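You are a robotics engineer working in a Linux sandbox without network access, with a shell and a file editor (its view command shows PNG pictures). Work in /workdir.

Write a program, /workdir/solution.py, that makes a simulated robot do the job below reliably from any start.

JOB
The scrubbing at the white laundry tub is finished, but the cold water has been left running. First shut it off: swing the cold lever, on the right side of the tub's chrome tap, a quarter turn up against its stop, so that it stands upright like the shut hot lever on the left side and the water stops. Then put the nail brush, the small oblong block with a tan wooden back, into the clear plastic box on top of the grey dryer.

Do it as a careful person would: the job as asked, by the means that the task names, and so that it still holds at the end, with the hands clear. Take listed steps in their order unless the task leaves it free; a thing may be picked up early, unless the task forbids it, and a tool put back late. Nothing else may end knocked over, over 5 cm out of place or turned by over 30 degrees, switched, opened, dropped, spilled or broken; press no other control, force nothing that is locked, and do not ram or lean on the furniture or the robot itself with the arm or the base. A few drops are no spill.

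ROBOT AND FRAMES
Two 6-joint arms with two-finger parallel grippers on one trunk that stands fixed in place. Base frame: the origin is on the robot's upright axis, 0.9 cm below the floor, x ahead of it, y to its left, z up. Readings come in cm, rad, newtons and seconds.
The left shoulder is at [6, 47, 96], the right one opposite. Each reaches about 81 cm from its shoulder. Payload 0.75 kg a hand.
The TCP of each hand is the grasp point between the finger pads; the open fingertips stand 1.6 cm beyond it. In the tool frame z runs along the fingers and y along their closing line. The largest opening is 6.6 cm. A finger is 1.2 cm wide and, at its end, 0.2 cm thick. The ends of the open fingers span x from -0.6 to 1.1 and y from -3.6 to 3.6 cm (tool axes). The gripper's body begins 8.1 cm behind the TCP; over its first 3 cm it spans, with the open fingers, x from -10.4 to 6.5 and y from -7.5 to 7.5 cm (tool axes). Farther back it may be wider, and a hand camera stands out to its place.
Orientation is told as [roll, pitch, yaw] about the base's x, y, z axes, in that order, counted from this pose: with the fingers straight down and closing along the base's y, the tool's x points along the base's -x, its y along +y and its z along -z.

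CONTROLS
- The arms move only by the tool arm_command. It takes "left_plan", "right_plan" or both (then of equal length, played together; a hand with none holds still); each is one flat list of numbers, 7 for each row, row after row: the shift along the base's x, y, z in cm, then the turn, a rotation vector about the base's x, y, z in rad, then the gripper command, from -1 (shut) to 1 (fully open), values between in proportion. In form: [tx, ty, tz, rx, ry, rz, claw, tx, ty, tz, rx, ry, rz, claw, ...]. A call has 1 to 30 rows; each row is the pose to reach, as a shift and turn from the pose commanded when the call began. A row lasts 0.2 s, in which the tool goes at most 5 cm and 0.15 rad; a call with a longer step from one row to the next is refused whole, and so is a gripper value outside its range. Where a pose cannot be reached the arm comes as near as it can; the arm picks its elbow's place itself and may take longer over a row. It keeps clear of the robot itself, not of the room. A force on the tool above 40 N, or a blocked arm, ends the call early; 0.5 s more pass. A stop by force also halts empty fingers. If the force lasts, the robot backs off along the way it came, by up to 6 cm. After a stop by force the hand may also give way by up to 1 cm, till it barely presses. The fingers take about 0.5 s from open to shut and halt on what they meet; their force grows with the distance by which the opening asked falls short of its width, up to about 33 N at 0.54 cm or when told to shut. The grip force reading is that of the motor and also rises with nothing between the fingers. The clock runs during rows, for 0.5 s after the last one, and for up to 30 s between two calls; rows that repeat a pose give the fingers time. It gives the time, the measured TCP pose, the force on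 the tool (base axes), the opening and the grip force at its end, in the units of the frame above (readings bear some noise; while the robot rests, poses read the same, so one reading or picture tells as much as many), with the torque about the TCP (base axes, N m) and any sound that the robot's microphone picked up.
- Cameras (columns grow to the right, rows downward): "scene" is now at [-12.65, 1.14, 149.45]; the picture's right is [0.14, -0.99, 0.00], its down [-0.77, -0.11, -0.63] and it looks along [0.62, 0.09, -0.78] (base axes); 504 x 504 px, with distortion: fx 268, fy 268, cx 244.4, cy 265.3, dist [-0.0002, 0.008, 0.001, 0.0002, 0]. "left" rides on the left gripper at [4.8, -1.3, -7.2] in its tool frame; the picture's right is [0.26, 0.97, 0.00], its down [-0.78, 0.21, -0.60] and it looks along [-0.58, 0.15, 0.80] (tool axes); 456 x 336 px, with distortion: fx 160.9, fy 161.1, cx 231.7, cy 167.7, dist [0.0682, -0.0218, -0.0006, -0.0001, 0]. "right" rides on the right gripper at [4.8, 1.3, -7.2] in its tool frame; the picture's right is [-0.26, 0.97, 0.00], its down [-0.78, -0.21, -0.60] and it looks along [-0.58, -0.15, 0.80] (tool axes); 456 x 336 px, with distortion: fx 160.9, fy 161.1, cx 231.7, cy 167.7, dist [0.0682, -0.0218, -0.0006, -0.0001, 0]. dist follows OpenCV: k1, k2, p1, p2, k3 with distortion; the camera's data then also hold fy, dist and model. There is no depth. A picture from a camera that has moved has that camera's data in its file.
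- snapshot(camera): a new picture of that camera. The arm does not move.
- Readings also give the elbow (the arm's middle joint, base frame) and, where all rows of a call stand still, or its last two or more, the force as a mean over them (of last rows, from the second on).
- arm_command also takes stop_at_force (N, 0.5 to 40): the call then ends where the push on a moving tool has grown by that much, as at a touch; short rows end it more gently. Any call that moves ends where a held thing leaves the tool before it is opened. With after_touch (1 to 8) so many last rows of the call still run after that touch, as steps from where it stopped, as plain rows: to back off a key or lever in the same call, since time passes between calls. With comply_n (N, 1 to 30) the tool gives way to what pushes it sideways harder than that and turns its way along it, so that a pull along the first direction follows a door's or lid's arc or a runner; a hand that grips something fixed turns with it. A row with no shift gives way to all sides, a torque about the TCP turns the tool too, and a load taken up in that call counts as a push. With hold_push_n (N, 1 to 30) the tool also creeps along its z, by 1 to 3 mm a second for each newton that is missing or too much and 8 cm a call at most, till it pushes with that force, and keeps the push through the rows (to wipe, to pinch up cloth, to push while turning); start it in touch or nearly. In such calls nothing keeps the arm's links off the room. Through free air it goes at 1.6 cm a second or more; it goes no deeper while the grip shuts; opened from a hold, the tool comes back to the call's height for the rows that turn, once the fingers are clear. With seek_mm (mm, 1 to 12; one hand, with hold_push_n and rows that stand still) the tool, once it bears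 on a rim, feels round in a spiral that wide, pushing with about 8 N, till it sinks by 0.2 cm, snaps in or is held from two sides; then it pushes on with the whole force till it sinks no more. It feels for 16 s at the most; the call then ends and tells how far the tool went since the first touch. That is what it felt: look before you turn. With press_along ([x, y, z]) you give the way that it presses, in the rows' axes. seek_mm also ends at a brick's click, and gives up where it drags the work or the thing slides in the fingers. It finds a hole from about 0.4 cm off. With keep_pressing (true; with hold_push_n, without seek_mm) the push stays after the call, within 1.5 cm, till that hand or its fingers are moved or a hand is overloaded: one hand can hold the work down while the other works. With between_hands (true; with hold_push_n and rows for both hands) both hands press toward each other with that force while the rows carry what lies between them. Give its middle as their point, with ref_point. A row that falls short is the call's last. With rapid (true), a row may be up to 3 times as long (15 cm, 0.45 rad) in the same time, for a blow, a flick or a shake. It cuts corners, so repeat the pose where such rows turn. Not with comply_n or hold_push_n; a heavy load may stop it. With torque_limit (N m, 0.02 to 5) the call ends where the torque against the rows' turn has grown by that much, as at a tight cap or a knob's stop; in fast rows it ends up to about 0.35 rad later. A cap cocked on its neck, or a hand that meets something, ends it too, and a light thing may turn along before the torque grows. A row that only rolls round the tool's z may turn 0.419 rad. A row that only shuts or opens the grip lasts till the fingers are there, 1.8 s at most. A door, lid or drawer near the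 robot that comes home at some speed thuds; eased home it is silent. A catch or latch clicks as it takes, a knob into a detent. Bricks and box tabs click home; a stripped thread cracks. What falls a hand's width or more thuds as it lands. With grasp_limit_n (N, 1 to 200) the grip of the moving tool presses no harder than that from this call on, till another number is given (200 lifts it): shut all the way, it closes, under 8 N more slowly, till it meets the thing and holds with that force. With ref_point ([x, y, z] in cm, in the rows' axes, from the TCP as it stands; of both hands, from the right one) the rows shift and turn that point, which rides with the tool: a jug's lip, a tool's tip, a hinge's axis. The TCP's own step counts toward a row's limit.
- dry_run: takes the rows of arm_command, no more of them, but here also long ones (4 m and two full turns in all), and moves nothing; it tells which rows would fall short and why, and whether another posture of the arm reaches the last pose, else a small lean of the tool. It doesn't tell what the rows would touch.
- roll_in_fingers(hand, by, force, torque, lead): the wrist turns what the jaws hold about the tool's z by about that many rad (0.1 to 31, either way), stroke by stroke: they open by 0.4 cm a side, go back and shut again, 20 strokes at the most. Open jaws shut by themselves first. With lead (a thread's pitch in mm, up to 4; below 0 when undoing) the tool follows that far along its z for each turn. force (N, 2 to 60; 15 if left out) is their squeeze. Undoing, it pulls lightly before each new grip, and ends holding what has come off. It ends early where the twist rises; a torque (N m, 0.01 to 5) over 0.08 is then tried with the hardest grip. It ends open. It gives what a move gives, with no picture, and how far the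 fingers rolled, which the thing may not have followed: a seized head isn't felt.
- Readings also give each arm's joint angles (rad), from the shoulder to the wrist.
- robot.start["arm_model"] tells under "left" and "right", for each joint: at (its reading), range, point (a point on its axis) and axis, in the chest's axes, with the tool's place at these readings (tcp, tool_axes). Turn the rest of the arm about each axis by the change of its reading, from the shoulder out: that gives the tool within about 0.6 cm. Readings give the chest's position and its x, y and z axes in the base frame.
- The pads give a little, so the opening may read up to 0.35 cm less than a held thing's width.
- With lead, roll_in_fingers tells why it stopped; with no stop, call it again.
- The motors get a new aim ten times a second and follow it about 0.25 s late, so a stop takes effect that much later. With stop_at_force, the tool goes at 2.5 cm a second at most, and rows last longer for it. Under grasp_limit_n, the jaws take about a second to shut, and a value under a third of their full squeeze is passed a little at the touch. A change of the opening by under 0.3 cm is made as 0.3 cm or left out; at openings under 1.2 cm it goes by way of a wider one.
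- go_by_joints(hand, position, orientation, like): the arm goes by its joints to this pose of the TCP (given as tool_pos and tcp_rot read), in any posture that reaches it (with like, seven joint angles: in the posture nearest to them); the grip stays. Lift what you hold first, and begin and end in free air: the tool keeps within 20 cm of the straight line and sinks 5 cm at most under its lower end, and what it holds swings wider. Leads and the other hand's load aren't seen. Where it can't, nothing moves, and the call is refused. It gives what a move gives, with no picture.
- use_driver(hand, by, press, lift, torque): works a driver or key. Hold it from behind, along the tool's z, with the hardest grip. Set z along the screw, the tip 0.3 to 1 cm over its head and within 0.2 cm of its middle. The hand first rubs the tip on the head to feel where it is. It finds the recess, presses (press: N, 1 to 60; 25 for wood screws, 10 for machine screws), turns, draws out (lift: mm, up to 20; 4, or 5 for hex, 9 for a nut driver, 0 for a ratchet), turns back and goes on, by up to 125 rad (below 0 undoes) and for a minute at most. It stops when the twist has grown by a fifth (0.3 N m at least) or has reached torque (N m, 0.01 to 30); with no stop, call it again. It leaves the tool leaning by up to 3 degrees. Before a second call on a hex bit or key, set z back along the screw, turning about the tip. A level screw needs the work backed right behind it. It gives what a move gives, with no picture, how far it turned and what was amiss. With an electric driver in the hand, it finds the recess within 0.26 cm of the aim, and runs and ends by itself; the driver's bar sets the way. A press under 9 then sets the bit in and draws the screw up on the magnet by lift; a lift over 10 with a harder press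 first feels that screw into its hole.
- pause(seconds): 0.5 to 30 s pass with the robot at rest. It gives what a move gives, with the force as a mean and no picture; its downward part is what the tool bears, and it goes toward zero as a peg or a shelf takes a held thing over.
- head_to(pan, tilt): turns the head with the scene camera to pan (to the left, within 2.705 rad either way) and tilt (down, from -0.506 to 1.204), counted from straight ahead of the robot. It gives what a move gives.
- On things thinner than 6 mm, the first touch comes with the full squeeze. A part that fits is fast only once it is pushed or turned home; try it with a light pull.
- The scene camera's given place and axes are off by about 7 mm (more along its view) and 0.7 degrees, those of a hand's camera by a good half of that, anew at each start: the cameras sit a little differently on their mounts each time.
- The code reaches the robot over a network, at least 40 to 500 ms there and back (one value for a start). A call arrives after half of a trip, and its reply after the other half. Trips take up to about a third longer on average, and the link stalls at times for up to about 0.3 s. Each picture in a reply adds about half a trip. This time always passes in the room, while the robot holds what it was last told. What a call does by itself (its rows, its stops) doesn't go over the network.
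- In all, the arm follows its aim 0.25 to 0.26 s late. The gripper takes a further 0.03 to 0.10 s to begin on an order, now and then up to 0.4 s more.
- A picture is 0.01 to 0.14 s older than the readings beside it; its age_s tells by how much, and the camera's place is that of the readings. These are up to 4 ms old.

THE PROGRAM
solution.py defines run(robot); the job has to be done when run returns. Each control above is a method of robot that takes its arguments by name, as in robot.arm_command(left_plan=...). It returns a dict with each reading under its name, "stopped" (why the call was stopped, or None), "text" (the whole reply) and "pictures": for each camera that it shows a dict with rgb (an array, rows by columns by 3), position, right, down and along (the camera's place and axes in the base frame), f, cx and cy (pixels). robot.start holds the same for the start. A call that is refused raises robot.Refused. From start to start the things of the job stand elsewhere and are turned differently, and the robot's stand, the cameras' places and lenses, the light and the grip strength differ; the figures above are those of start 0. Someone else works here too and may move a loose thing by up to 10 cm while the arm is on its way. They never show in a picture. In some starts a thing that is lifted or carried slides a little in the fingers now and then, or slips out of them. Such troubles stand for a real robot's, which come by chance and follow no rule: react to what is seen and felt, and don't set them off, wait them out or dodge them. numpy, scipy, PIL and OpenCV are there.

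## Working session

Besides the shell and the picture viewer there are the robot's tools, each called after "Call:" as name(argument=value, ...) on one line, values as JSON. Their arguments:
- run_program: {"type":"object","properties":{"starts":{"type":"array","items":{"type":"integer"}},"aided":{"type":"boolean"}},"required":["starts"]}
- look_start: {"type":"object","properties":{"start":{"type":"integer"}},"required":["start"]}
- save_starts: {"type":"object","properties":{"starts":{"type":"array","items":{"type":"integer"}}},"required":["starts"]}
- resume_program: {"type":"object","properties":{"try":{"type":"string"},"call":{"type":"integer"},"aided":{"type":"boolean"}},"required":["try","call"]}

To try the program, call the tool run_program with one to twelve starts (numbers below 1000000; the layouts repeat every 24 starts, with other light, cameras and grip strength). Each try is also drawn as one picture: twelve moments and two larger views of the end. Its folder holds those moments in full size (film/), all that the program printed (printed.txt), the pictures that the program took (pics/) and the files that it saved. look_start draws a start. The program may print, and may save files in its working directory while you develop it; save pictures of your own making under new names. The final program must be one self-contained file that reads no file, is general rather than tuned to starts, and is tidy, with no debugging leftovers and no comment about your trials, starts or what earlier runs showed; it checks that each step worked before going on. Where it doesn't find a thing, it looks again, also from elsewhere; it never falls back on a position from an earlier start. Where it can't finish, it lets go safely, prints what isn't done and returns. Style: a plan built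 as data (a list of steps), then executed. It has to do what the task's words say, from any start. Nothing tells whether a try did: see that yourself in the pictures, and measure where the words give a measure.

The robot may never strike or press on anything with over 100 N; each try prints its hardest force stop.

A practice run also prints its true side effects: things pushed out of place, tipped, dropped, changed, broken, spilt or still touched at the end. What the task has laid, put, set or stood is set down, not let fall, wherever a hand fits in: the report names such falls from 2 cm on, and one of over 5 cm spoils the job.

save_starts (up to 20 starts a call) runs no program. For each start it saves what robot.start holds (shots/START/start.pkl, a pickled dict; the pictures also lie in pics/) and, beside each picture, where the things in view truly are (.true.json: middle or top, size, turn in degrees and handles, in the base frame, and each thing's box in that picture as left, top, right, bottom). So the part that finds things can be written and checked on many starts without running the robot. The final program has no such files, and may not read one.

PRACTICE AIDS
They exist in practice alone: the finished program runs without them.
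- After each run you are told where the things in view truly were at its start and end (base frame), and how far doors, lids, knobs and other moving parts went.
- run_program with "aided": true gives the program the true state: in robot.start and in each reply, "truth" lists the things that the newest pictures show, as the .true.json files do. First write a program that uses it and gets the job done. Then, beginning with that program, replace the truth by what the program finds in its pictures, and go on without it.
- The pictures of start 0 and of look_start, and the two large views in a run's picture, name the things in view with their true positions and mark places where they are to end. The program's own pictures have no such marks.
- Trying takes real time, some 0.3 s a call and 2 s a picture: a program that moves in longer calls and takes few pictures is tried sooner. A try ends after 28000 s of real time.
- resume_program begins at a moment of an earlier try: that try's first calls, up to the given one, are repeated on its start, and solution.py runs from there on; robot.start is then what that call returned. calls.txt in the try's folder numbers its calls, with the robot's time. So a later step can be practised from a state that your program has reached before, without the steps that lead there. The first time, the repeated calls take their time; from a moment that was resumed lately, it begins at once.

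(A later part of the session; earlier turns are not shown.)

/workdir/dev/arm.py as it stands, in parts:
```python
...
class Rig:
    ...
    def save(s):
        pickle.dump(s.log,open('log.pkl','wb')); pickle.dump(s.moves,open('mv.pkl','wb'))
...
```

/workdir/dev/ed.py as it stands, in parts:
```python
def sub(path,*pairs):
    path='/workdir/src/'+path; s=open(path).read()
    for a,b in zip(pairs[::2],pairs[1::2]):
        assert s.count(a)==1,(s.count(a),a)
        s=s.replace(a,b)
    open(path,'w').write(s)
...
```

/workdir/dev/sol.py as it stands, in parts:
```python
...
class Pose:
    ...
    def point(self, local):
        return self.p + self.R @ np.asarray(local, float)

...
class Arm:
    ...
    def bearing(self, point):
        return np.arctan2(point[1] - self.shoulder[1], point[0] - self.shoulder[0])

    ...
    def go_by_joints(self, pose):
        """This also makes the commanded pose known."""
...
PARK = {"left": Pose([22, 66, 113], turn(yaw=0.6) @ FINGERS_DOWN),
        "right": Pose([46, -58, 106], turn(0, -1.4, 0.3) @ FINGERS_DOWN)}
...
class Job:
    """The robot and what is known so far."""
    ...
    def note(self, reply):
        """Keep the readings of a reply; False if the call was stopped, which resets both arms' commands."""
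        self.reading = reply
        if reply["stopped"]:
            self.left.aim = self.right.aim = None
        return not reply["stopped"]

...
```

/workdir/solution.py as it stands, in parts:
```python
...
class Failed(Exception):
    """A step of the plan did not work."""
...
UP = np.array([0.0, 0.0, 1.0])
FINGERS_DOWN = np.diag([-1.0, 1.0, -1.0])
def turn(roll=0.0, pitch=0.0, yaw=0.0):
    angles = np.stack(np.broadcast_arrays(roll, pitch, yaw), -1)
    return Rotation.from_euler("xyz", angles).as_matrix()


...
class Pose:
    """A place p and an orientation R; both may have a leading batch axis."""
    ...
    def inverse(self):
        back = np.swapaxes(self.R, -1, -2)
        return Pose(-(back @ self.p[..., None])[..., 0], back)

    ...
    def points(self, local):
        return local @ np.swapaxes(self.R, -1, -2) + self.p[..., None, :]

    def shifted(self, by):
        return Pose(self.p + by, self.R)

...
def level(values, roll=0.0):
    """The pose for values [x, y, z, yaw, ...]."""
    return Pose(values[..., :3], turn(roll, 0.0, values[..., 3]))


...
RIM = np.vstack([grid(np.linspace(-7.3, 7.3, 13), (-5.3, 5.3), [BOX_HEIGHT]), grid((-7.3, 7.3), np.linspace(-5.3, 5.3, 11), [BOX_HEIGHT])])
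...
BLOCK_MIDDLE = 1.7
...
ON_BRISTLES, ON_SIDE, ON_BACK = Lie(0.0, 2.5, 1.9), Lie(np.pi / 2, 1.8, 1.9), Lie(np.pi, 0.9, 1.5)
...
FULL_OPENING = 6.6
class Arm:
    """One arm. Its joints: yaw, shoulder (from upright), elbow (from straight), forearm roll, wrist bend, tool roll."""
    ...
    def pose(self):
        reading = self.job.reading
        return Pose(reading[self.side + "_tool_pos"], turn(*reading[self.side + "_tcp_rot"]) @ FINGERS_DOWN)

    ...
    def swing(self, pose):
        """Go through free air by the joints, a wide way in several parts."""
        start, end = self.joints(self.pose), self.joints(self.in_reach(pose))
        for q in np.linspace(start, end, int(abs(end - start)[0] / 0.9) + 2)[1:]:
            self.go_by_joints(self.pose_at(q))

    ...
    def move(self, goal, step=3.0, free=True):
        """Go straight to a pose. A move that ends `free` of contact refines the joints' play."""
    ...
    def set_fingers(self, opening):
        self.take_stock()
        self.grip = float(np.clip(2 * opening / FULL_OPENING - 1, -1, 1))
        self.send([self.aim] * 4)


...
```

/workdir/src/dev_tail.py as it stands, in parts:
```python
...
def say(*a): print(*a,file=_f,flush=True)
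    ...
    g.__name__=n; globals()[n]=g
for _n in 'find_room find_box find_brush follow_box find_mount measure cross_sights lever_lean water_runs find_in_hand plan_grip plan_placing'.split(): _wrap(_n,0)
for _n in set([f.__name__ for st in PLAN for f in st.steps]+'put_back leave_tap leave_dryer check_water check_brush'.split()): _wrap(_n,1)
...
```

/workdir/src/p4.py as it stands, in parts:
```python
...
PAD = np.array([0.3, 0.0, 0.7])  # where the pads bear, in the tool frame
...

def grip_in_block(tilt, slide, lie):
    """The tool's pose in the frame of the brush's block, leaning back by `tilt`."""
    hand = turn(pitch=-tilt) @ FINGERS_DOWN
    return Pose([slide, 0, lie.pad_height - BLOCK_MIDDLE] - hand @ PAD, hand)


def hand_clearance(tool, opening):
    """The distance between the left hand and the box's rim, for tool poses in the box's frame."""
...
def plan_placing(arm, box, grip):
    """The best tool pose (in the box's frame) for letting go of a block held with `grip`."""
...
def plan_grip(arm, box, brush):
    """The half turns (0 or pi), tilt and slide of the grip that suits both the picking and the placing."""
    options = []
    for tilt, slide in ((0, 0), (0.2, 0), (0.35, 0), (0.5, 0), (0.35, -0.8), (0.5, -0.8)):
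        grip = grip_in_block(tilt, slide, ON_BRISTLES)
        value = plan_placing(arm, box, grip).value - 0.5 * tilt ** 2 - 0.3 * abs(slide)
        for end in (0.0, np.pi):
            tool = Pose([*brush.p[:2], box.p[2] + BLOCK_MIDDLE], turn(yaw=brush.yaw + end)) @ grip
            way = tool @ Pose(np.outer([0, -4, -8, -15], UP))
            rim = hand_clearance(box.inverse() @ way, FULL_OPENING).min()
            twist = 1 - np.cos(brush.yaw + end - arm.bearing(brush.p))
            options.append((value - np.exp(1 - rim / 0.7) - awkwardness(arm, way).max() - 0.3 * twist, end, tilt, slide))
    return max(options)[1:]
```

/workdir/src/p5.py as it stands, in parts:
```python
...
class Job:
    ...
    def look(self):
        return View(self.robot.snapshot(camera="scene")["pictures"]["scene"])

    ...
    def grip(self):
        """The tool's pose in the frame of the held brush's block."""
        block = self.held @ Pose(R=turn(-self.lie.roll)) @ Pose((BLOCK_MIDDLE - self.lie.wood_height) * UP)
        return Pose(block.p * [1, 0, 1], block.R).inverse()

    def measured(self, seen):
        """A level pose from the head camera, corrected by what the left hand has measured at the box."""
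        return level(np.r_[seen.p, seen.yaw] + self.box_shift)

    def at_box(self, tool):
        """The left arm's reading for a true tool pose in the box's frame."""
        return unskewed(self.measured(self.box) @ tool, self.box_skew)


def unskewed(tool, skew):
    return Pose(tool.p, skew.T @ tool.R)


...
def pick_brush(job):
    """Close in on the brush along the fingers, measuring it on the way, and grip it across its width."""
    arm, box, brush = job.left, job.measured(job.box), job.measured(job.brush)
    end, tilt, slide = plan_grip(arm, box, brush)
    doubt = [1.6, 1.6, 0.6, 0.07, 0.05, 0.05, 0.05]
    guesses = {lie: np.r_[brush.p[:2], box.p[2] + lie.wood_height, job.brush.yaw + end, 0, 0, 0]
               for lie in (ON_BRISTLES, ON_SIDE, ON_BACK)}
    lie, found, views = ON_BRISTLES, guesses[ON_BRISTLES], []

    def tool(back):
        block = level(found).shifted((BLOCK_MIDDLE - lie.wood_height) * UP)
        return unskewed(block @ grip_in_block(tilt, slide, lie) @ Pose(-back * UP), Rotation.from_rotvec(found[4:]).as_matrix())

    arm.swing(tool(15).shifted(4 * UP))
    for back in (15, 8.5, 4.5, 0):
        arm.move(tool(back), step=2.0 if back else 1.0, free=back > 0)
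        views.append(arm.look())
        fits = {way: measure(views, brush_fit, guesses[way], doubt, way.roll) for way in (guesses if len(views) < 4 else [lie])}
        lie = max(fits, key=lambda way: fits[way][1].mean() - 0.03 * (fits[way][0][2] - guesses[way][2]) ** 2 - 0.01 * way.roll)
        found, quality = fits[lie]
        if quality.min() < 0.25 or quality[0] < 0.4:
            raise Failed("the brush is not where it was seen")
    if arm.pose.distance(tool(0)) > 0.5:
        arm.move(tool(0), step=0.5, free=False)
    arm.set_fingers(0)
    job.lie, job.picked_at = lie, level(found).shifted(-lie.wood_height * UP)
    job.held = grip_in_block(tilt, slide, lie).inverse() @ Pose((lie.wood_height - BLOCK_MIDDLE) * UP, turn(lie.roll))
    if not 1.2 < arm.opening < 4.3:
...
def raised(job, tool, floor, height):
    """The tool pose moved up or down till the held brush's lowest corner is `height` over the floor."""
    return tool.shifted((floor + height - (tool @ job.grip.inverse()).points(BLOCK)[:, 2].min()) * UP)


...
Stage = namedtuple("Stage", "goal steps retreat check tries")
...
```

View /workdir/runs/021_start129/film.png

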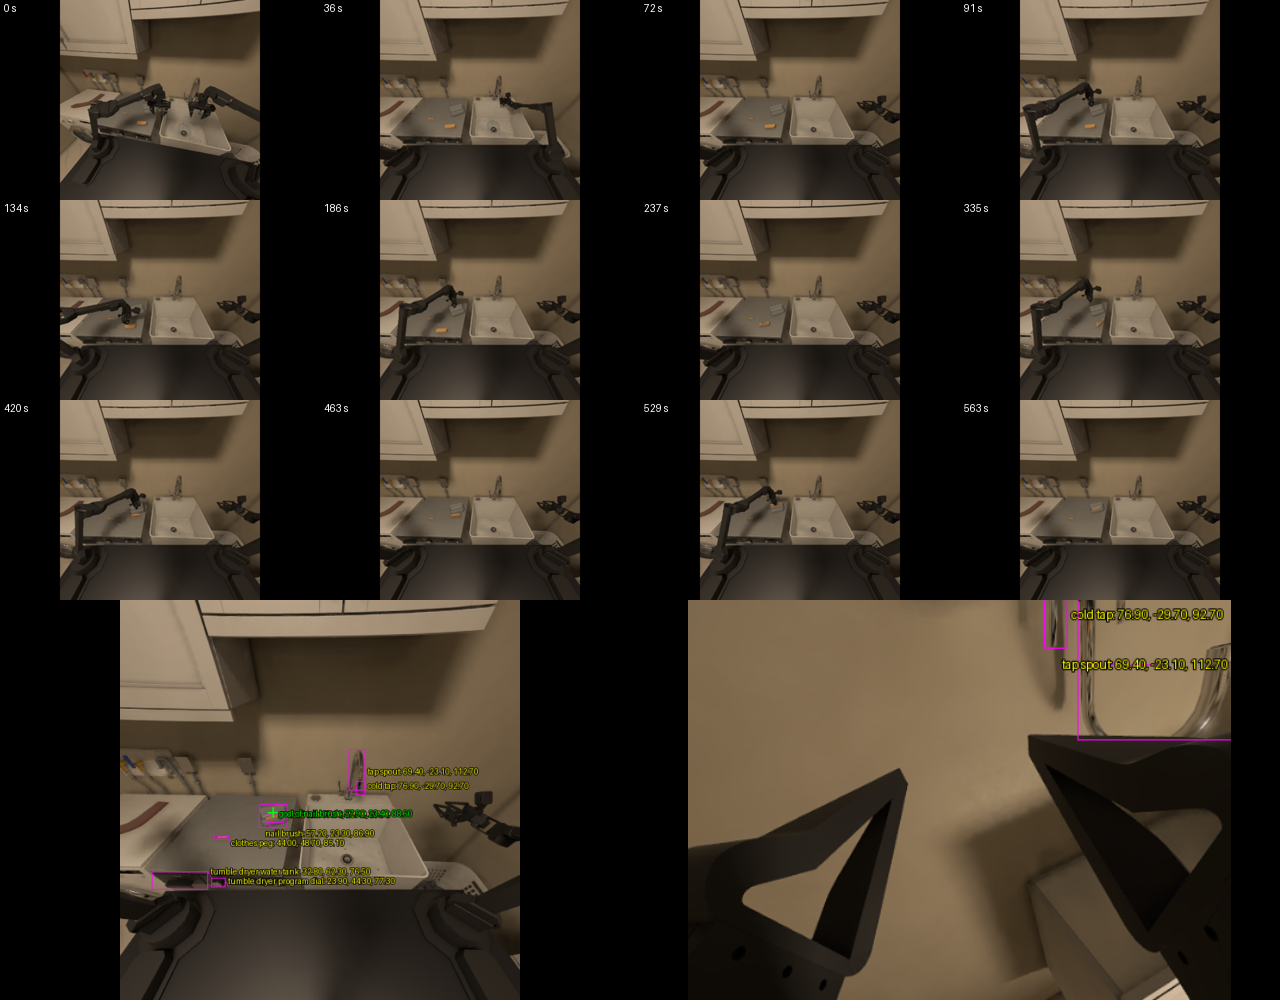

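```bash
cd /workdir && ls runs/021_start129/pics | grep png | tr '\n' ' '; head -12 runs/021_start123/calls.txt; ls runs/021_start123/pics | head; ls shots | tr '\n' ' '
```

```text
000_left.png 000_right.png 000_scene.png 003_left.png 007_right.png 009_scene.png 013_right.png 015_right.png 017_right.png 020_right.png 022_right.png 049_right.png 052_scene.png 053_scene.png 060_left.png 063_left.png 068_left.png 076_scene.png 080_left.png 083_left.png 085_left.png 092_scene.png 093_scene.png 099_left.png 101_left.png 107_left.png 113_scene.png 117_left.png 119_left.png 122_left.png 124_left.png 133_scene.png 134_scene.png 140_left.png 142_left.png 147_left.png 154_scene.png 158_left.png 160_left.png 162_left.png 164_left.png 168_left.png 178_scene.png 179_scene.png 184_left.png 187_left.png 190_left.png 197_scene.png 201_left.png 203_left.png 205_left.png 207_left.png 210_left.png 219_scene.png 220_scene.png 224_left.png 226_left.png 228_left.png 232_scene.png 236_left.png 239_left.png 241_left.png 244_left.png 247_left.png 249_left.png 251_left.png 257_left.png 258_scene.png 260_left.png 261_scene.png 270_scene.png 1 3.0 s go_by_joints
2 4.5 s arm_command
3 4.7 s snapshot
4 9.1 s go_by_joints
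5 10.0 s go_by_joints
6 11.5 s arm_command
7 11.7 s snapshot
8 12.8 s go_by_joints
9 14.3 s arm_command
10 14.6 s snapshot
11 16.0 s head_to
12 16.2 s snapshot
000_left.json
000_left.png
000_right.json
000_right.png
000_scene.json
000_scene.png
003_left.json
003_left.png
010_left.json
010_left.png
0 1 10 11 12 13 14 15 16 17 18 19 2 20 21 22 23 3 4 5 6 7 8 9 
```

Call:
save_starts(starts=[123])

```text
shots/123: start.pkl, pics/000_scene.true.json, pics/000_right.true.json, pics/000_left.true.json
```

```bash
cd /workdir && python3 - <<'E'
from PIL import Image, ImageDraw
d='runs/021_start129/pics/'
S=['197','219','232','258','270']; H=['236','239','241','244','247','249','251','257','260']
W=Image.new('RGB',(1368,270+3*336))
for i,n in enumerate(S):
    im=Image.open(d+n+'_scene.png').crop((140,235,230,325)).resize((270,270),Image.LANCZOS).point(lambda v:min(255,v*1.8)); ImageDraw.Draw(im).text((3,3),n); W.paste(im,(i*273,0))
for i,n in enumerate(H):
    im=Image.open(d+n+'_left.png').point(lambda v:min(255,v*1.6)); ImageDraw.Draw(im).text((3,3),n); W.paste(im,(i%3*456,270+i//3*336))
W.save('/tmp/a.png')
import pickle,glob
for s in [123]+list(range(24)):
    r=pickle.load(open(f'shots/{s}/start.pkl','rb'))
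    print(s,r['left_tool_pos'],r['right_tool_pos'],r['right_joint angles'])
E
```

```text
123 [27.71, 8.72, 110.06] [21.9, -68.7, 113.46] [-0.937, -0.253, 0.0, 1.592, 0.0, 1.829, -0.939]
0 [28.16, 7.18, 110.48] [24.62, -66.41, 113.05] [-0.805, -0.255, 0.0, 1.607, -0.003, 1.817, -0.803]
1 [28.01, 7.69, 108.74] [22.63, -68.14, 111.7] [-0.904, -0.265, 0.0, 1.663, 0.0, 1.772, -0.904]
2 [39.63, 46.98, 109.88] [22.24, -78.99, 109.88] [-1.1, 0.019, 0.0, 1.419, -0.002, 1.723, -1.1]
3 [28.54, 5.32, 108.68] [27.29, -76.05, 108.61] [-0.939, 0.014, 0.0, 1.468, 0.0, 1.674, -0.939]
4 [26.44, 12.0, 109.41] [32.8, -71.83, 108.04] [-0.745, 0.047, 0.0, 1.447, -0.003, 1.684, -0.747]
5 [28.23, 6.78, 110.41] [29.01, -75.45, 109.46] [-0.892, 0.052, 0.0, 1.393, 0.0, 1.731, -0.892]
6 [28.34, 6.27, 109.99] [21.77, -68.89, 114.89] [-0.946, -0.239, 0.0, 1.529, 0.0, 1.878, -0.946]
7 [28.39, 6.08, 110.39] [20.59, -69.59, 112.66] [-0.995, -0.258, 0.0, 1.625, -0.002, 1.803, -0.995]
8 [28.23, 6.85, 110.28] [28.34, -21.34, 113.11] [0.853, -0.028, 0.0, 1.367, 0.0, 1.817, 0.855]
9 [28.03, 7.82, 109.99] [33.73, -24.79, 110.04] [0.675, 0.003, 0.0, 1.433, 0.0, 1.719, 0.674]
10 [28.91, 3.32, 108.61] [27.55, -76.47, 107.58] [-0.939, 0.045, 0.0, 1.464, -0.002, 1.669, -0.941]
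11 [27.65, 8.86, 112.57] [30.01, -74.62, 109.14] [-0.855, 0.051, 0.0, 1.405, 0.0, 1.721, -0.855]
12 [27.46, 9.41, 108.6] [29.24, -75.23, 107.49] [-0.881, 0.047, 0.0, 1.466, -0.002, 1.667, -0.881]
13 [27.31, 9.91, 109.34] [31.9, -72.77, 108.13] [-0.782, 0.047, 0.0, 1.445, -0.002, 1.686, -0.782]
14 [28.01, 7.43, 109.01] [30.65, -17.83, 109.08] [0.871, 0.089, 0.0, 1.358, 0.0, 1.705, 0.867]
15 [28.22, 6.57, 109.77] [30.39, -74.26, 108.64] [-0.841, 0.049, 0.0, 1.422, 0.0, 1.705, -0.843]
16 [28.86, 3.62, 110.11] [21.49, -69.03, 113.63] [-0.956, -0.25, 0.0, 1.583, 0.0, 1.838, -0.958]
17 [28.75, 4.57, 109.95] [25.76, -77.6, 109.44] [-0.997, 0.04, 0.0, 1.408, -0.002, 1.721, -0.998]
18 [26.58, 11.79, 110.43] [31.53, -73.2, 109.24] [-0.798, 0.054, 0.0, 1.398, 0.0, 1.728, -0.798]
19 [28.18, 7.02, 108.62] [29.4, -75.11, 110.56] [-0.874, 0.059, 0.0, 1.347, -0.003, 1.772, -0.874]
20 [28.81, 3.88, 108.75] [27.77, -76.34, 107.79] [-0.932, 0.045, 0.0, 1.456, -0.002, 1.676, -0.932]
21 [28.72, 4.04, 110.4] [32.21, -26.72, 110.62] [0.658, -0.079, 0.0, 1.508, 0.002, 1.719, 0.656]
22 [28.88, 3.24, 108.8] [21.51, -69.0, 112.07] [-0.956, -0.265, 0.0, 1.651, 0.0, 1.78, -0.955]
23 [27.71, 8.58, 109.91] [28.85, -75.5, 108.63] [-0.895, 0.049, 0.0, 1.424, -0.002, 1.705, -0.895]
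```

View /tmp/a.png

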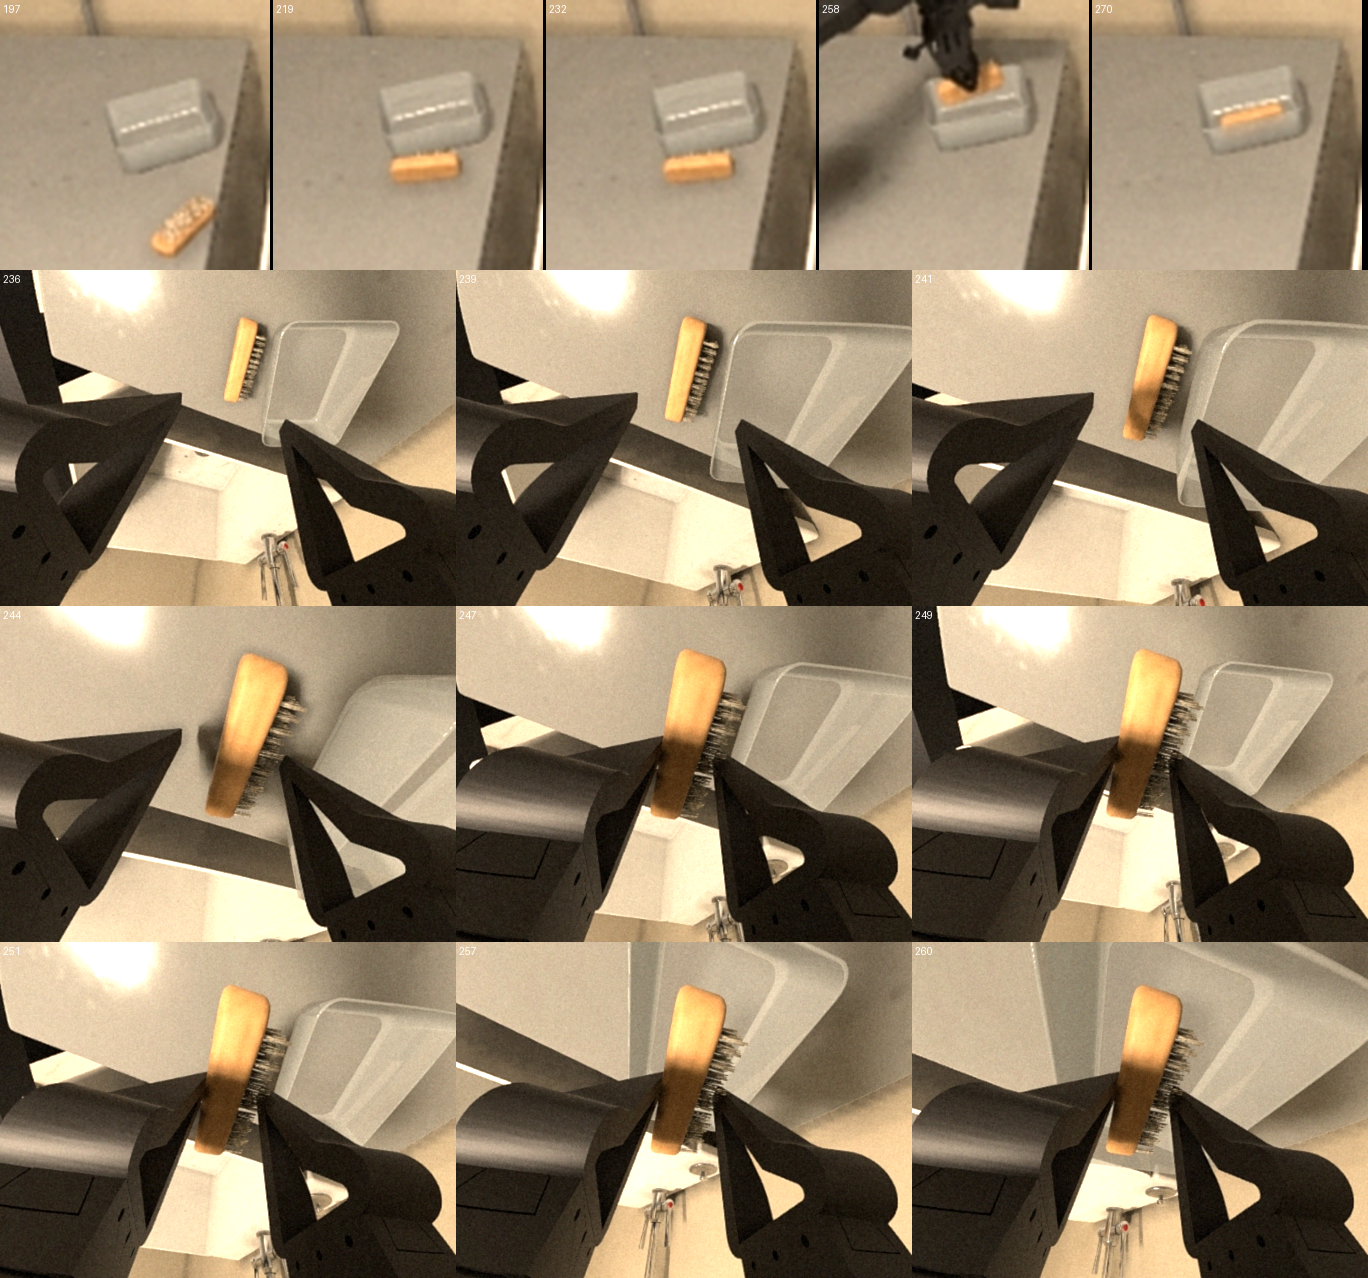

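```bash
cd /workdir && cp dev/sol.py dev/sol_021.py && cp -r src dev/src_021 && cat dev/ed.py dev/mk.sh && cat dev/sol.py - > solution.py <<'E'

def run(robot):
    job=Job(robot); arm=job.right
    job.left.go_by_joints(PARK['left'])
    d=np.random.default_rng(1)
    P=[(21.9,-68.7,113.46),(21.9,-68.7,113.9),(21.77,-68.89,114.89),(20.59,-69.59,112.66),(21.49,-69.03,113.63),(21.5,-69,112),(22.6,-68.1,111.7),(19.5,-70,115),(22.2,-79,110),(28,-21,113),(30.6,-17.8,109)]
    for p in P:
      for way in ('direct','swing'):
        y=arm.bearing(np.array(p))
        try:
            job.note(robot.go_by_joints(hand='right',position=[36,-62,114],orientation=[0,-0.3,0],like=[-0.5,0,0,1.4,0,1.5,-0.5]))
            job.note(robot.go_by_joints(hand='right',position=list(p),orientation=[0,0,0],like=[y,-0.25,0,1.6,0,1.8,y]))
        except robot.Refused as e: print('setup',e); continue
        t=job.reading['clock']
        try:
            (arm.go_by_joints if way=='direct' else arm.swing)(PARK['right']); print(p,way,'ok %.1f'%(job.reading['clock']-t),np.round(job.reading['right_joint angles'],1))
        except robot.Refused as e: print(p,way,e)
E
```

```text
def sub(path,*pairs):
    path='/workdir/src/'+path; s=open(path).read()
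    for a,b in zip(pairs[::2],pairs[1::2]):
        assert s.count(a)==1,(s.count(a),a)
        s=s.replace(a,b)
    open(path,'w').write(s)
def span(path,a,b,new):
    path='/workdir/src/'+path; s=open(path).read(); assert s.count(a)==1,a
    i=s.index(a); j=s.index(b,i) if b else len(s); open(path,'w').write(s[:i]+new+s[j:])
cd /workdir; cat src/p[1-8].py > dev/sol.py; cat dev/sol.py src/dev_tail.py > solution.py; python3 -c "import solution"
```

Call:
run_program(starts=[123], aided=true)

```text
start 123: the program ran to its end; ended at 214 s after 69 calls; force stops 0; side effects: none; picture: runs/023_start123/film.png
truly, at the start (base frame, cm): cold tap middle [75.9, -39.9, 91.7], turned to 85.0 degrees (shut 0.0, open 85.0); nail brush middle [36.8, 36.8, 87.2], turned 175.0 degrees; food tub middle [56.0, 23.8, 88.5], turned -32.0 degrees; tumble dryer program dial middle [31.1, 38.0, 78.2], turned to 0.0 degrees (shut 0.0, open 315.0)
truly, at the end (base frame, cm): cold tap middle [75.9, -39.9, 91.7], turned to 85.0 degrees (shut 0.0, open 85.0); nail brush middle [36.8, 36.8, 87.2], turned 175.0 degrees; food tub middle [56.0, 23.8, 88.5], turned -32.0 degrees; tap spout middle [71.0, -32.9, 113.5], turned to 0.0 degrees (shut 0.0, open 60.0); tumble dryer water tank middle [41.5, 55.2, 77.4], slid to 0.0 (shut 0.0, open 20.0)
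truly, parts that move: cold tap turns from 0 (shut) to 85 (open) degrees: 85 at the start, 85 to 85 on the way, 85 at the end; tumble dryer program dial turns from 0 (shut) to 315 (open) degrees: 0 at the start, 0 to 0 on the way, 0 at the end; tumble dryer water tank slides from 0 (shut) to 200 (open) mm: 0 at the start, 0 to 0 on the way, 0 at the end; tap spout turns from 0 (shut) to 60 (open) degrees: 0 at the start, 0 to 0 on the way, 0 at the end; hot tap turns from 0 (shut) to 85 (open) degrees: 0 at the start, 0 to 0 on the way, 0 at the end
(21.9, -68.7, 113.46) direct ok 4.1 [-0.7 -0.1  0.   2.3 -1.4 -1.   0.9]
(21.9, -68.7, 113.46) swing ok 4.0 [-0.7 -0.1  0.   2.3 -1.4 -1.   0.9]
(21.9, -68.7, 113.9) direct ok 4.1 [-0.7 -0.1  0.   2.3 -1.4 -1.   1. ]
(21.9, -68.7, 113.9) swing ok 4.3 [-0.7 -0.1  0.   2.3 -1.4 -1.   0.9]
(21.77, -68.89, 114.89) direct ok 4.2 [-0.7 -0.1  0.   2.3 -1.4 -1.   0.9]
(21.77, -68.89, 114.89) swing ok 4.2 [-0.7 -0.1  0.   2.3 -1.4 -1.   0.9]
(20.59, -69.59, 112.66) direct ok 4.4 [-0.7 -0.1  0.   2.3 -1.4 -1.   1. ]
(20.59, -69.59, 112.66) swing ok 4.0 [-0.7 -0.1  0.   2.3 -1.4 -1.   0.9]
(21.49, -69.03, 113.63) direct ok 4.3 [-0.7 -0.1  0.   2.3 -1.4 -1.   0.9]
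(21.49, -69.03, 113.63) swing ok 4.7 [-0.7 -0.1  0.   2.3 -1.4 -1.   0.9]
(21.5, -69, 112) direct ok 3.9 [-0.7 -0.1  0.   2.3 -1.4 -1.   0.9]
(21.5, -69, 112) swing ok 4.0 [-0.7 -0.1  0.   2.3 -1.4 -1.   1. ]
(22.6, -68.1, 111.7) direct ok 4.0 [-0.7 -0.1  0.   2.3 -1.4 -1.   0.9]
(22.6, -68.1, 111.7) swing ok 4.0 [-0.7 -0.1  0.   2.3 -1.4 -1.   0.9]
(19.5, -70, 115) direct ok 4.3 [-0.7 -0.1  0.   2.3 -1.4 -1.   1. ]
(19.5, -70, 115) swing ok 4.0 [-0.7 -0.1  0.   2.3 -1.4 -1.   0.9]
(22.2, -79, 110) direct ok 4.0 [-0.7 -0.1  0.   2.3 -1.4 -1.   0.9]
(22.2, -79, 110) swing ok 3.9 [-0.7 -0.1  0.   2.3 -1.4 -1.   0.9]
(28, -21, 113) direct ok 4.0 [-0.7 -0.1  0.   2.3 -1.4 -1.   0.9]
(28, -21, 113) swing ok 6.6 [-0.7 -0.1  0.   2.3 -1.4 -1.   1. ]
(30.6, -17.8, 109) direct ok 3.9 [-0.7 -0.1  0.   2.3 -1.4 -1.   1. ]
(30.6, -17.8, 109) swing ok 6.4 [-0.7 -0.1  0.   2.3 -1.4 -1.   1. ]
```

```bash
cd /workdir/dev && python3 - <<'E'
from ed import sub, span
sub('p4.py','''def grip_in_block(tilt, slide, lie):
    """The tool's pose in the frame of the brush's block, leaning back by `tilt`."""
    hand = turn(pitch=-tilt) @ FINGERS_DOWN
    return Pose([slide, 0, lie.pad_height - BLOCK_MIDDLE] - hand @ PAD, hand)
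''','''def grip_in_block(tilt, slide, lie, lean=0.0):
    """The tool's pose in the frame of the brush's block, leaning back by `tilt` and sideways by `lean`."""
    hand = turn(lean) @ turn(pitch=-tilt) @ FINGERS_DOWN
    height = max(lie.pad_height, 1.2 + abs(lean) * FULL_OPENING / 2)
    return Pose([slide, 0, height - BLOCK_MIDDLE] - hand @ PAD, hand)
''','''    return max(options)[1:]
''','''    return max(options)[1:]


def plan_lean(box, block, grip):
    """How far the hand has to lean away from the box to get at a block that lies beside it."""
    nearest = min((block.inverse() @ box).points(RIM), key=np.linalg.norm)
    clearance = hand_clearance(box.inverse() @ block @ grip, FULL_OPENING)
    return np.clip(0.15 - clearance / 5, 0, 0.35) * np.clip(nearest[1], -1, 1)
''')
sub('p5.py','''    lie, found, views = ON_BRISTLES, guesses[ON_BRISTLES], []

    def tool(back):
        block = level(found).shifted((BLOCK_MIDDLE - lie.wood_height) * UP)
        return unskewed(block @ grip_in_block(tilt, slide, lie) @ Pose(-back * UP), Rotation.from_rotvec(found[4:]).as_matrix())

    arm.swing(tool(15).shifted(4 * UP))
    for back in (15, 8.5, 4.5, 0):
''','''    lie, found, views = ON_BRISTLES, guesses[ON_BRISTLES], []

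    def block():
        return level(found).shifted((BLOCK_MIDDLE - lie.wood_height) * UP)

    def tool(back):
        hand = block() @ grip_in_block(tilt, slide, lie, lean) @ Pose([0, -3.5 * lean * (back > 2), -back])
        return unskewed(hand, Rotation.from_rotvec(found[4:]).as_matrix())

    lean = plan_lean(box, block(), grip_in_block(tilt, slide, lie))
    arm.swing(tool(15).shifted(4 * UP))
    for back in (15, 8.5, 4.5, 1.8, 0) if lean else (15, 8.5, 4.5, 0):
''')
sub('dev_tail.py','plan_grip plan_placing','plan_grip plan_lean plan_placing')
E
cat > /workdir/src/exp.py <<'E'

_CASES={74.3:(0.3,0.0),76.5:(0.3,0.0),76.2:(1.2,0.0),75.5:(0.5,0.6),74.9:(0.3,0.25),79.7:(0.5,0.0),75.9:(0.3,0.0)}
def beside(job):
    job.look(); T=job.robot.truth
    key=min(_CASES,key=lambda k:abs(k-T['cold tap']['middle'][0])); gap,ang=_CASES[key]
    arm=job.left; box=job.measured(job.box)
    pl=plan_placing(arm,box,job.grip); blk=pl.tool@job.grip.inverse()
    yaw=0 if np.cos(blk.yaw)>0 else np.pi
    side=np.sign(box.inverse().point(job.room.point([-35,72,0]))[1])
    tool=Pose([0,side*(5.5+1.8+gap+4.0*np.sin(ang)),1.7],turn(yaw=yaw+ang))@job.grip
    out=np.array([0,side*3.5,0])
    arm.move(job.at_box(raised(job,tool.shifted(out),0,9)))
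    arm.move(job.at_box(raised(job,tool.shifted(out),0,0.6)),step=1.0,free=False)
    # lean away, slide in, release
    tool=Pose([0,side*(5.2+1.8+gap+4.0*np.sin(ang)),1.7],turn(-side*0.33)@turn(yaw=yaw+ang))@job.grip
    arm.move(job.at_box(raised(job,tool.shifted(out),0,0.6)),step=1.0,free=False)
    arm.move(job.at_box(raised(job,tool,0,0.3)),step=0.6,free=False)
    arm.set_fingers(5.0)
    arm.move(arm.pose@Pose(-9*UP),step=1.0,free=False)
def nocheck(job): job.look(); say('SETUP',{k:(v.get('middle'),v.get('turn')) for k,v in job.robot.truth.items() if k in('nail brush','food tub')})
PLAN=[Stage('setup',[get_ready,locate_things,measure_box,pick_brush,lift_brush,beside,lambda job:setattr(job,'ok',1)],leave_dryer,lambda job:(nocheck(job),getattr(job,'ok',0) or (_ for _ in ()).throw(Failed('again'))),5),PLAN[1]._replace(tries=4)]
E
cd /workdir; sh dev/mk.sh; cat src/exp.py >> solution.py; head -c 600 shots/123/pics/000_scene.true.json
```

```text
{"time_s": 0.0, "things": [{"name": "cold tap", "centre": [75.9, -39.9, 91.7], "handles": [[71.4, -40.2, 92.1]], "moves": "turns", "axis": [-0.12, -0.99, 0.0], "pivot": [78.2, -37.9, 91.6], "now": 85.0, "shut_open": [0.0, 85.0], "box": [356, 250, 371, 266]}, {"name": "nail brush", "centre": [36.8, 36.8, 87.2], "size": [9.5, 3.6, 3.4], "yaw": 175.0, "tilt": 0, "foot_top_z": [85.5, 88.9], "box": [130, 316, 154, 344]}, {"name": "food tub", "centre": [56.0, 23.8, 88.5], "size": [11.0, 15.0, 6.0], "yaw": -32.0, "tilt": 0, "foot_top_z": [85.5, 91.5], "box": [171, 273, 220, 308]}, {"name": "tumble dr
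```

Call:
run_program(starts=[125,131,128,123], aided=true)

```text
start 125: the program crashed; ended at 50 s after 34 calls; force stops 0; side effects: suede brush is still touched; picture: runs/024_start125/film.png
truly, at the start (base frame, cm): cold tap middle [76.5, -30.6, 90.6], turned to 85.0 degrees (shut 0.0, open 85.0); nail brush middle [30.4, 27.2, 86.1], turned -16.0 degrees; food tub middle [56.9, 21.5, 87.4], turned 50.0 degrees; clothes peg middle [45.8, 33.5, 84.9], turned -93.0 degrees; tap spout middle [71.1, -23.9, 112.4], turned to 0.0 degrees (shut 0.0, open 60.0)
truly, at the end (base frame, cm): cold tap middle [76.5, -30.6, 90.6], turned to 85.0 degrees (shut 0.0, open 85.0); nail brush middle [30.5, 27.3, 95.0], turned -15.0 degrees; food tub middle [56.9, 21.5, 87.4], turned 50.0 degrees; tumble dryer power button middle [26.4, 28.5, 75.5], slid to -0.0 (shut 0.0, open 0.2); tumble dryer start button middle [25.9, 18.0, 75.5], slid to -0.0 (shut 0.0, open 0.2); tumble dryer program dial middle [26.4, 44.0, 77.1], turned to 0.0 degrees (shut 0.0, open 315.0); tumble dryer water tank middle [35.6, 61.9, 76.3], slid to 0.0 (shut 0.0, open 20.0); tap spout middle [71.1, -23.9, 112.4], turned to 0.0 degrees (shut 0.0, open 60.0)
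truly, parts that move: cold tap turns from 0 (shut) to 85 (open) degrees: 85 at the start, 85 to 85 on the way, 85 at the end; tap spout turns from 0 (shut) to 60 (open) degrees: 0 at the start, 0 to 0 on the way, 0 at the end; tumble dryer water tank slides from 0 (shut) to 200 (open) mm: 0 at the start, 0 to 0 on the way, 0 at the end; tumble dryer program dial turns from 0 (shut) to 315 (open) degrees: 0 at the start, 0 to 0 on the way, 0 at the end; tumble dryer power button slides from 0 (shut) to 2 (open) mm: -0 at the start, -0 to -0 on the way, -0 at the end; tumble dryer start button slides from 0 (shut) to 2 (open) mm: -0 at the start, -0 to -0 on the way, -0 at the end
Traceback (most recent call last):
  File "solution.py", line 1057, in run
    try: _run(r)
         ~~~~^^^
  File "solution.py", line 1004, in run
    if not carry_out(job, stage):
           ~~~~~~~~~^^^^^^^^^^^^
  File "solution.py", line 993, in carry_out
    attempt(job, stage.steps)
    ~~~~~~~^^^^^^^^^^^^^^^^^^
  File "solution.py", line 983, in attempt
    step(job)
    ~~~~^^^^^
  File "solution.py", line 1064, in beside
    key=min(_CASES,key=lambda k:abs(k-T['cold tap']['middle'][0])); gap,ang=_CASES[key]
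  File "solution.py", line 1064, in <lambda>
    key=min(_CASES,key=lambda k:abs(k-T['cold tap']['middle'][0])); gap,ang=_CASES[key]
                                      ~~~~~~~~~~~~~^^^^^^^^^^
KeyError: 'middle'

start 131: the program crashed; ended at 74 s after 37 calls; force stops 0; side effects: suede brush is still touched; picture: runs/024_start131/film.png
truly, at the start (base frame, cm): cold tap middle [75.5, -27.7, 90.4], turned to 85.0 degrees (shut 0.0, open 85.0); nail brush middle [28.8, 27.7, 85.9], turned -74.0 degrees; food tub middle [50.0, 25.2, 87.2], turned 32.0 degrees; clothes peg middle [39.9, 40.4, 84.7], turned -93.0 degrees
truly, at the end (base frame, cm): cold tap middle [75.5, -27.7, 90.4], turned to 85.0 degrees (shut 0.0, open 85.0); nail brush middle [29.1, 27.9, 95.1], turned -74.0 degrees; food tub middle [50.0, 25.2, 87.2], turned 32.0 degrees; clothes peg middle [39.9, 40.4, 84.7], turned -93.0 degrees; tumble dryer program dial middle [25.1, 46.6, 76.9], turned to 0.0 degrees (shut 0.0, open 315.0); tumble dryer water tank middle [34.2, 64.5, 76.1], slid to 0.0 (shut 0.0, open 20.0); tap spout middle [70.0, -21.1, 112.2], turned to 0.0 degrees (shut 0.0, open 60.0)
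truly, parts that move: cold tap turns from 0 (shut) to 85 (open) degrees: 85 at the start, 85 to 85 on the way, 85 at the end; tumble dryer water tank slides from 0 (shut) to 200 (open) mm: 0 at the start, 0 to 0 on the way, 0 at the end; tumble dryer program dial turns from 0 (shut) to 315 (open) degrees: 0 at the start, 0 to 0 on the way, 0 at the end; tap spout turns from 0 (shut) to 60 (open) degrees: 0 at the start, 0 to 0 on the way, 0 at the end; tumble dryer power button slides from 0 (shut) to 2 (open) mm: -0 at the start, -0 to -0 on the way, -0 at the end
Traceback (most recent call last):
  File "solution.py", line 1057, in run
    try: _run(r)
         ~~~~^^^
  File "solution.py", line 1004, in run
    if not carry_out(job, stage):
           ~~~~~~~~~^^^^^^^^^^^^
  File "solution.py", line 993, in carry_out
    attempt(job, stage.steps)
    ~~~~~~~^^^^^^^^^^^^^^^^^^
  File "solution.py", line 983, in attempt
    step(job)
    ~~~~^^^^^
  File "solution.py", line 1064, in beside
    key=min(_CASES,key=lambda k:abs(k-T['cold tap']['middle'][0])); gap,ang=_CASES[key]
  File "solution.py", line 1064, in <lambda>
    key=min(_CASES,key=lambda k:abs(k-T['cold tap']['middle'][0])); gap,ang=_CASES[key]
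                                      ~~~~~~~~~~~~~^^^^^^^^^^
KeyError: 'middle'

start 128: the program crashed; ended at 105 s after 40 calls; force stops 0; side effects: suede brush is still touched; picture: runs/024_start128/film.png
truly, at the start (base frame, cm): cold tap middle [76.2, -33.2, 90.5], turned to 85.0 degrees (shut 0.0, open 85.0); nail brush middle [32.6, 16.7, 86.0], turned 75.0 degrees; food tub middle [55.0, 17.1, 87.3], turned 136.0 degrees; tumble dryer start button middle [27.5, 17.2, 75.3], slid to -0.0 (shut 0.0, open 0.2); clothes peg middle [44.0, 36.3, 84.7], turned -95.0 degrees
truly, at the end (base frame, cm): cold tap middle [76.2, -33.2, 90.5], turned to 85.0 degrees (shut 0.0, open 85.0); nail brush middle [32.8, 16.8, 95.2], turned 76.0 degrees; food tub middle [55.0, 17.1, 87.3], turned 136.0 degrees; clothes peg middle [44.0, 36.3, 84.7], turned -95.0 degrees; tumble dryer program dial middle [29.0, 43.2, 76.9], turned to 0.0 degrees (shut 0.0, open 315.0); tap spout middle [71.1, -26.4, 112.3], turned to 0.0 degrees (shut 0.0, open 60.0)
truly, parts that move: cold tap turns from 0 (shut) to 85 (open) degrees: 85 at the start, 85 to 85 on the way, 85 at the end; tumble dryer start button slides from 0 (shut) to 2 (open) mm: -0 at the start, -0 to -0 on the way, -0 at the end; tumble dryer water tank slides from 0 (shut) to 200 (open) mm: 0 at the start, 0 to 0 on the way, 0 at the end; tumble dryer program dial turns from 0 (shut) to 315 (open) degrees: 0 at the start, 0 to 0 on the way, 0 at the end; tap spout turns from 0 (shut) to 60 (open) degrees: 0 at the start, 0 to 0 on the way, 0 at the end
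Traceback (most recent call last):
  File "solution.py", line 1057, in run
    try: _run(r)
         ~~~~^^^
  File "solution.py", line 1004, in run
    if not carry_out(job, stage):
           ~~~~~~~~~^^^^^^^^^^^^
  File "solution.py", line 993, in carry_out
    attempt(job, stage.steps)
    ~~~~~~~^^^^^^^^^^^^^^^^^^
  File "solution.py", line 983, in attempt
    step(job)
    ~~~~^^^^^
  File "solution.py", line 1064, in beside
    key=min(_CASES,key=lambda k:abs(k-T['cold tap']['middle'][0])); gap,ang=_CASES[key]
  File "solution.py", line 1064, in <lambda>
    key=min(_CASES,key=lambda k:abs(k-T['cold tap']['middle'][0])); gap,ang=_CASES[key]
                                      ~~~~~~~~~~~~~^^^^^^^^^^
KeyError: 'middle'

start 123: the program crashed; ended at 5 s after 4 calls; force stops 0; side effects: none; picture: runs/024_start123/film.png
truly, at the start (base frame, cm): cold tap middle [75.9, -39.9, 91.7], turned to 85.0 degrees (shut 0.0, open 85.0); nail brush middle [36.8, 36.8, 87.2], turned 175.0 degrees; food tub middle [56.0, 23.8, 88.5], turned -32.0 degrees; tumble dryer program dial middle [31.1, 38.0, 78.2], turned to 0.0 degrees (shut 0.0, open 315.0)
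truly, at the end (base frame, cm): cold tap middle [75.9, -39.9, 91.7], turned to 85.0 degrees (shut 0.0, open 85.0); nail brush middle [36.8, 36.8, 87.2], turned 175.0 degrees; food tub middle [56.0, 23.8, 88.5], turned -32.0 degrees; tumble dryer water tank middle [41.5, 55.2, 77.4], slid to 0.0 (shut 0.0, open 20.0)
truly, parts that move: cold tap turns from 0 (shut) to 85 (open) degrees: 85 at the start, 85 to 85 on the way, 85 at the end; tumble dryer program dial turns from 0 (shut) to 315 (open) degrees: 0 at the start, 0 to 0 on the way, 0 at the end; tumble dryer water tank slides from 0 (shut) to 200 (open) mm: 0 at the start, 0 to 0 on the way, 0 at the end
get_ready: it found no way there; nothing moved
Traceback (most recent call last):
  File "solution.py", line 1057, in run
    try: _run(r)
         ~~~~^^^
  File "solution.py", line 1004, in run
    if not carry_out(job, stage):
           ~~~~~~~~~^^^^^^^^^^^^
  File "solution.py", line 994, in carry_out
    if not any(attempt(job, [stage.retreat]) for _ in range(3)):
           ~~~^^^^^^^^^^^^^^^^^^^^^^^^^^^^^^^^^^^^^^^^^^^^^^^^^
  File "solution.py", line 994, in <genexpr>
    if not any(attempt(job, [stage.retreat]) for _ in range(3)):
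               ~~~~~~~^^^^^^^^^^^^^^^^^^^^^^
  File "solution.py", line 983, in attempt
    step(job)
    ~~~~^^^^^
  File "solution.py", line 1041, in g
    try: r=f(*a,**k)
           ~^^^^^^^^
  File "solution.py", line 948, in leave_dryer
    height = arm.pose.p[2] - job.room.p[2] - DRYER_TOP
                             ^^^^^^^^^^
AttributeError: 'NoneType' object has no attribute 'p'
```

```bash
cd /workdir; sed -i "s/'middle'/'centre'/g; s/'turn')/'yaw')/" src/exp.py; cat >> src/exp.py <<'E'
_gbj=Arm.go_by_joints
def _again(s,pose):
    for i in range(4):
        try: return _gbj(s,pose.shifted(UP*0.01*max(i-1,0)))
        except s.job.robot.Refused as e: print('refused',i,e)
    raise Failed('refused')
Arm.go_by_joints=_again
E
sh dev/mk.sh; cat src/exp.py >> solution.py
```

```text
(no output)
```

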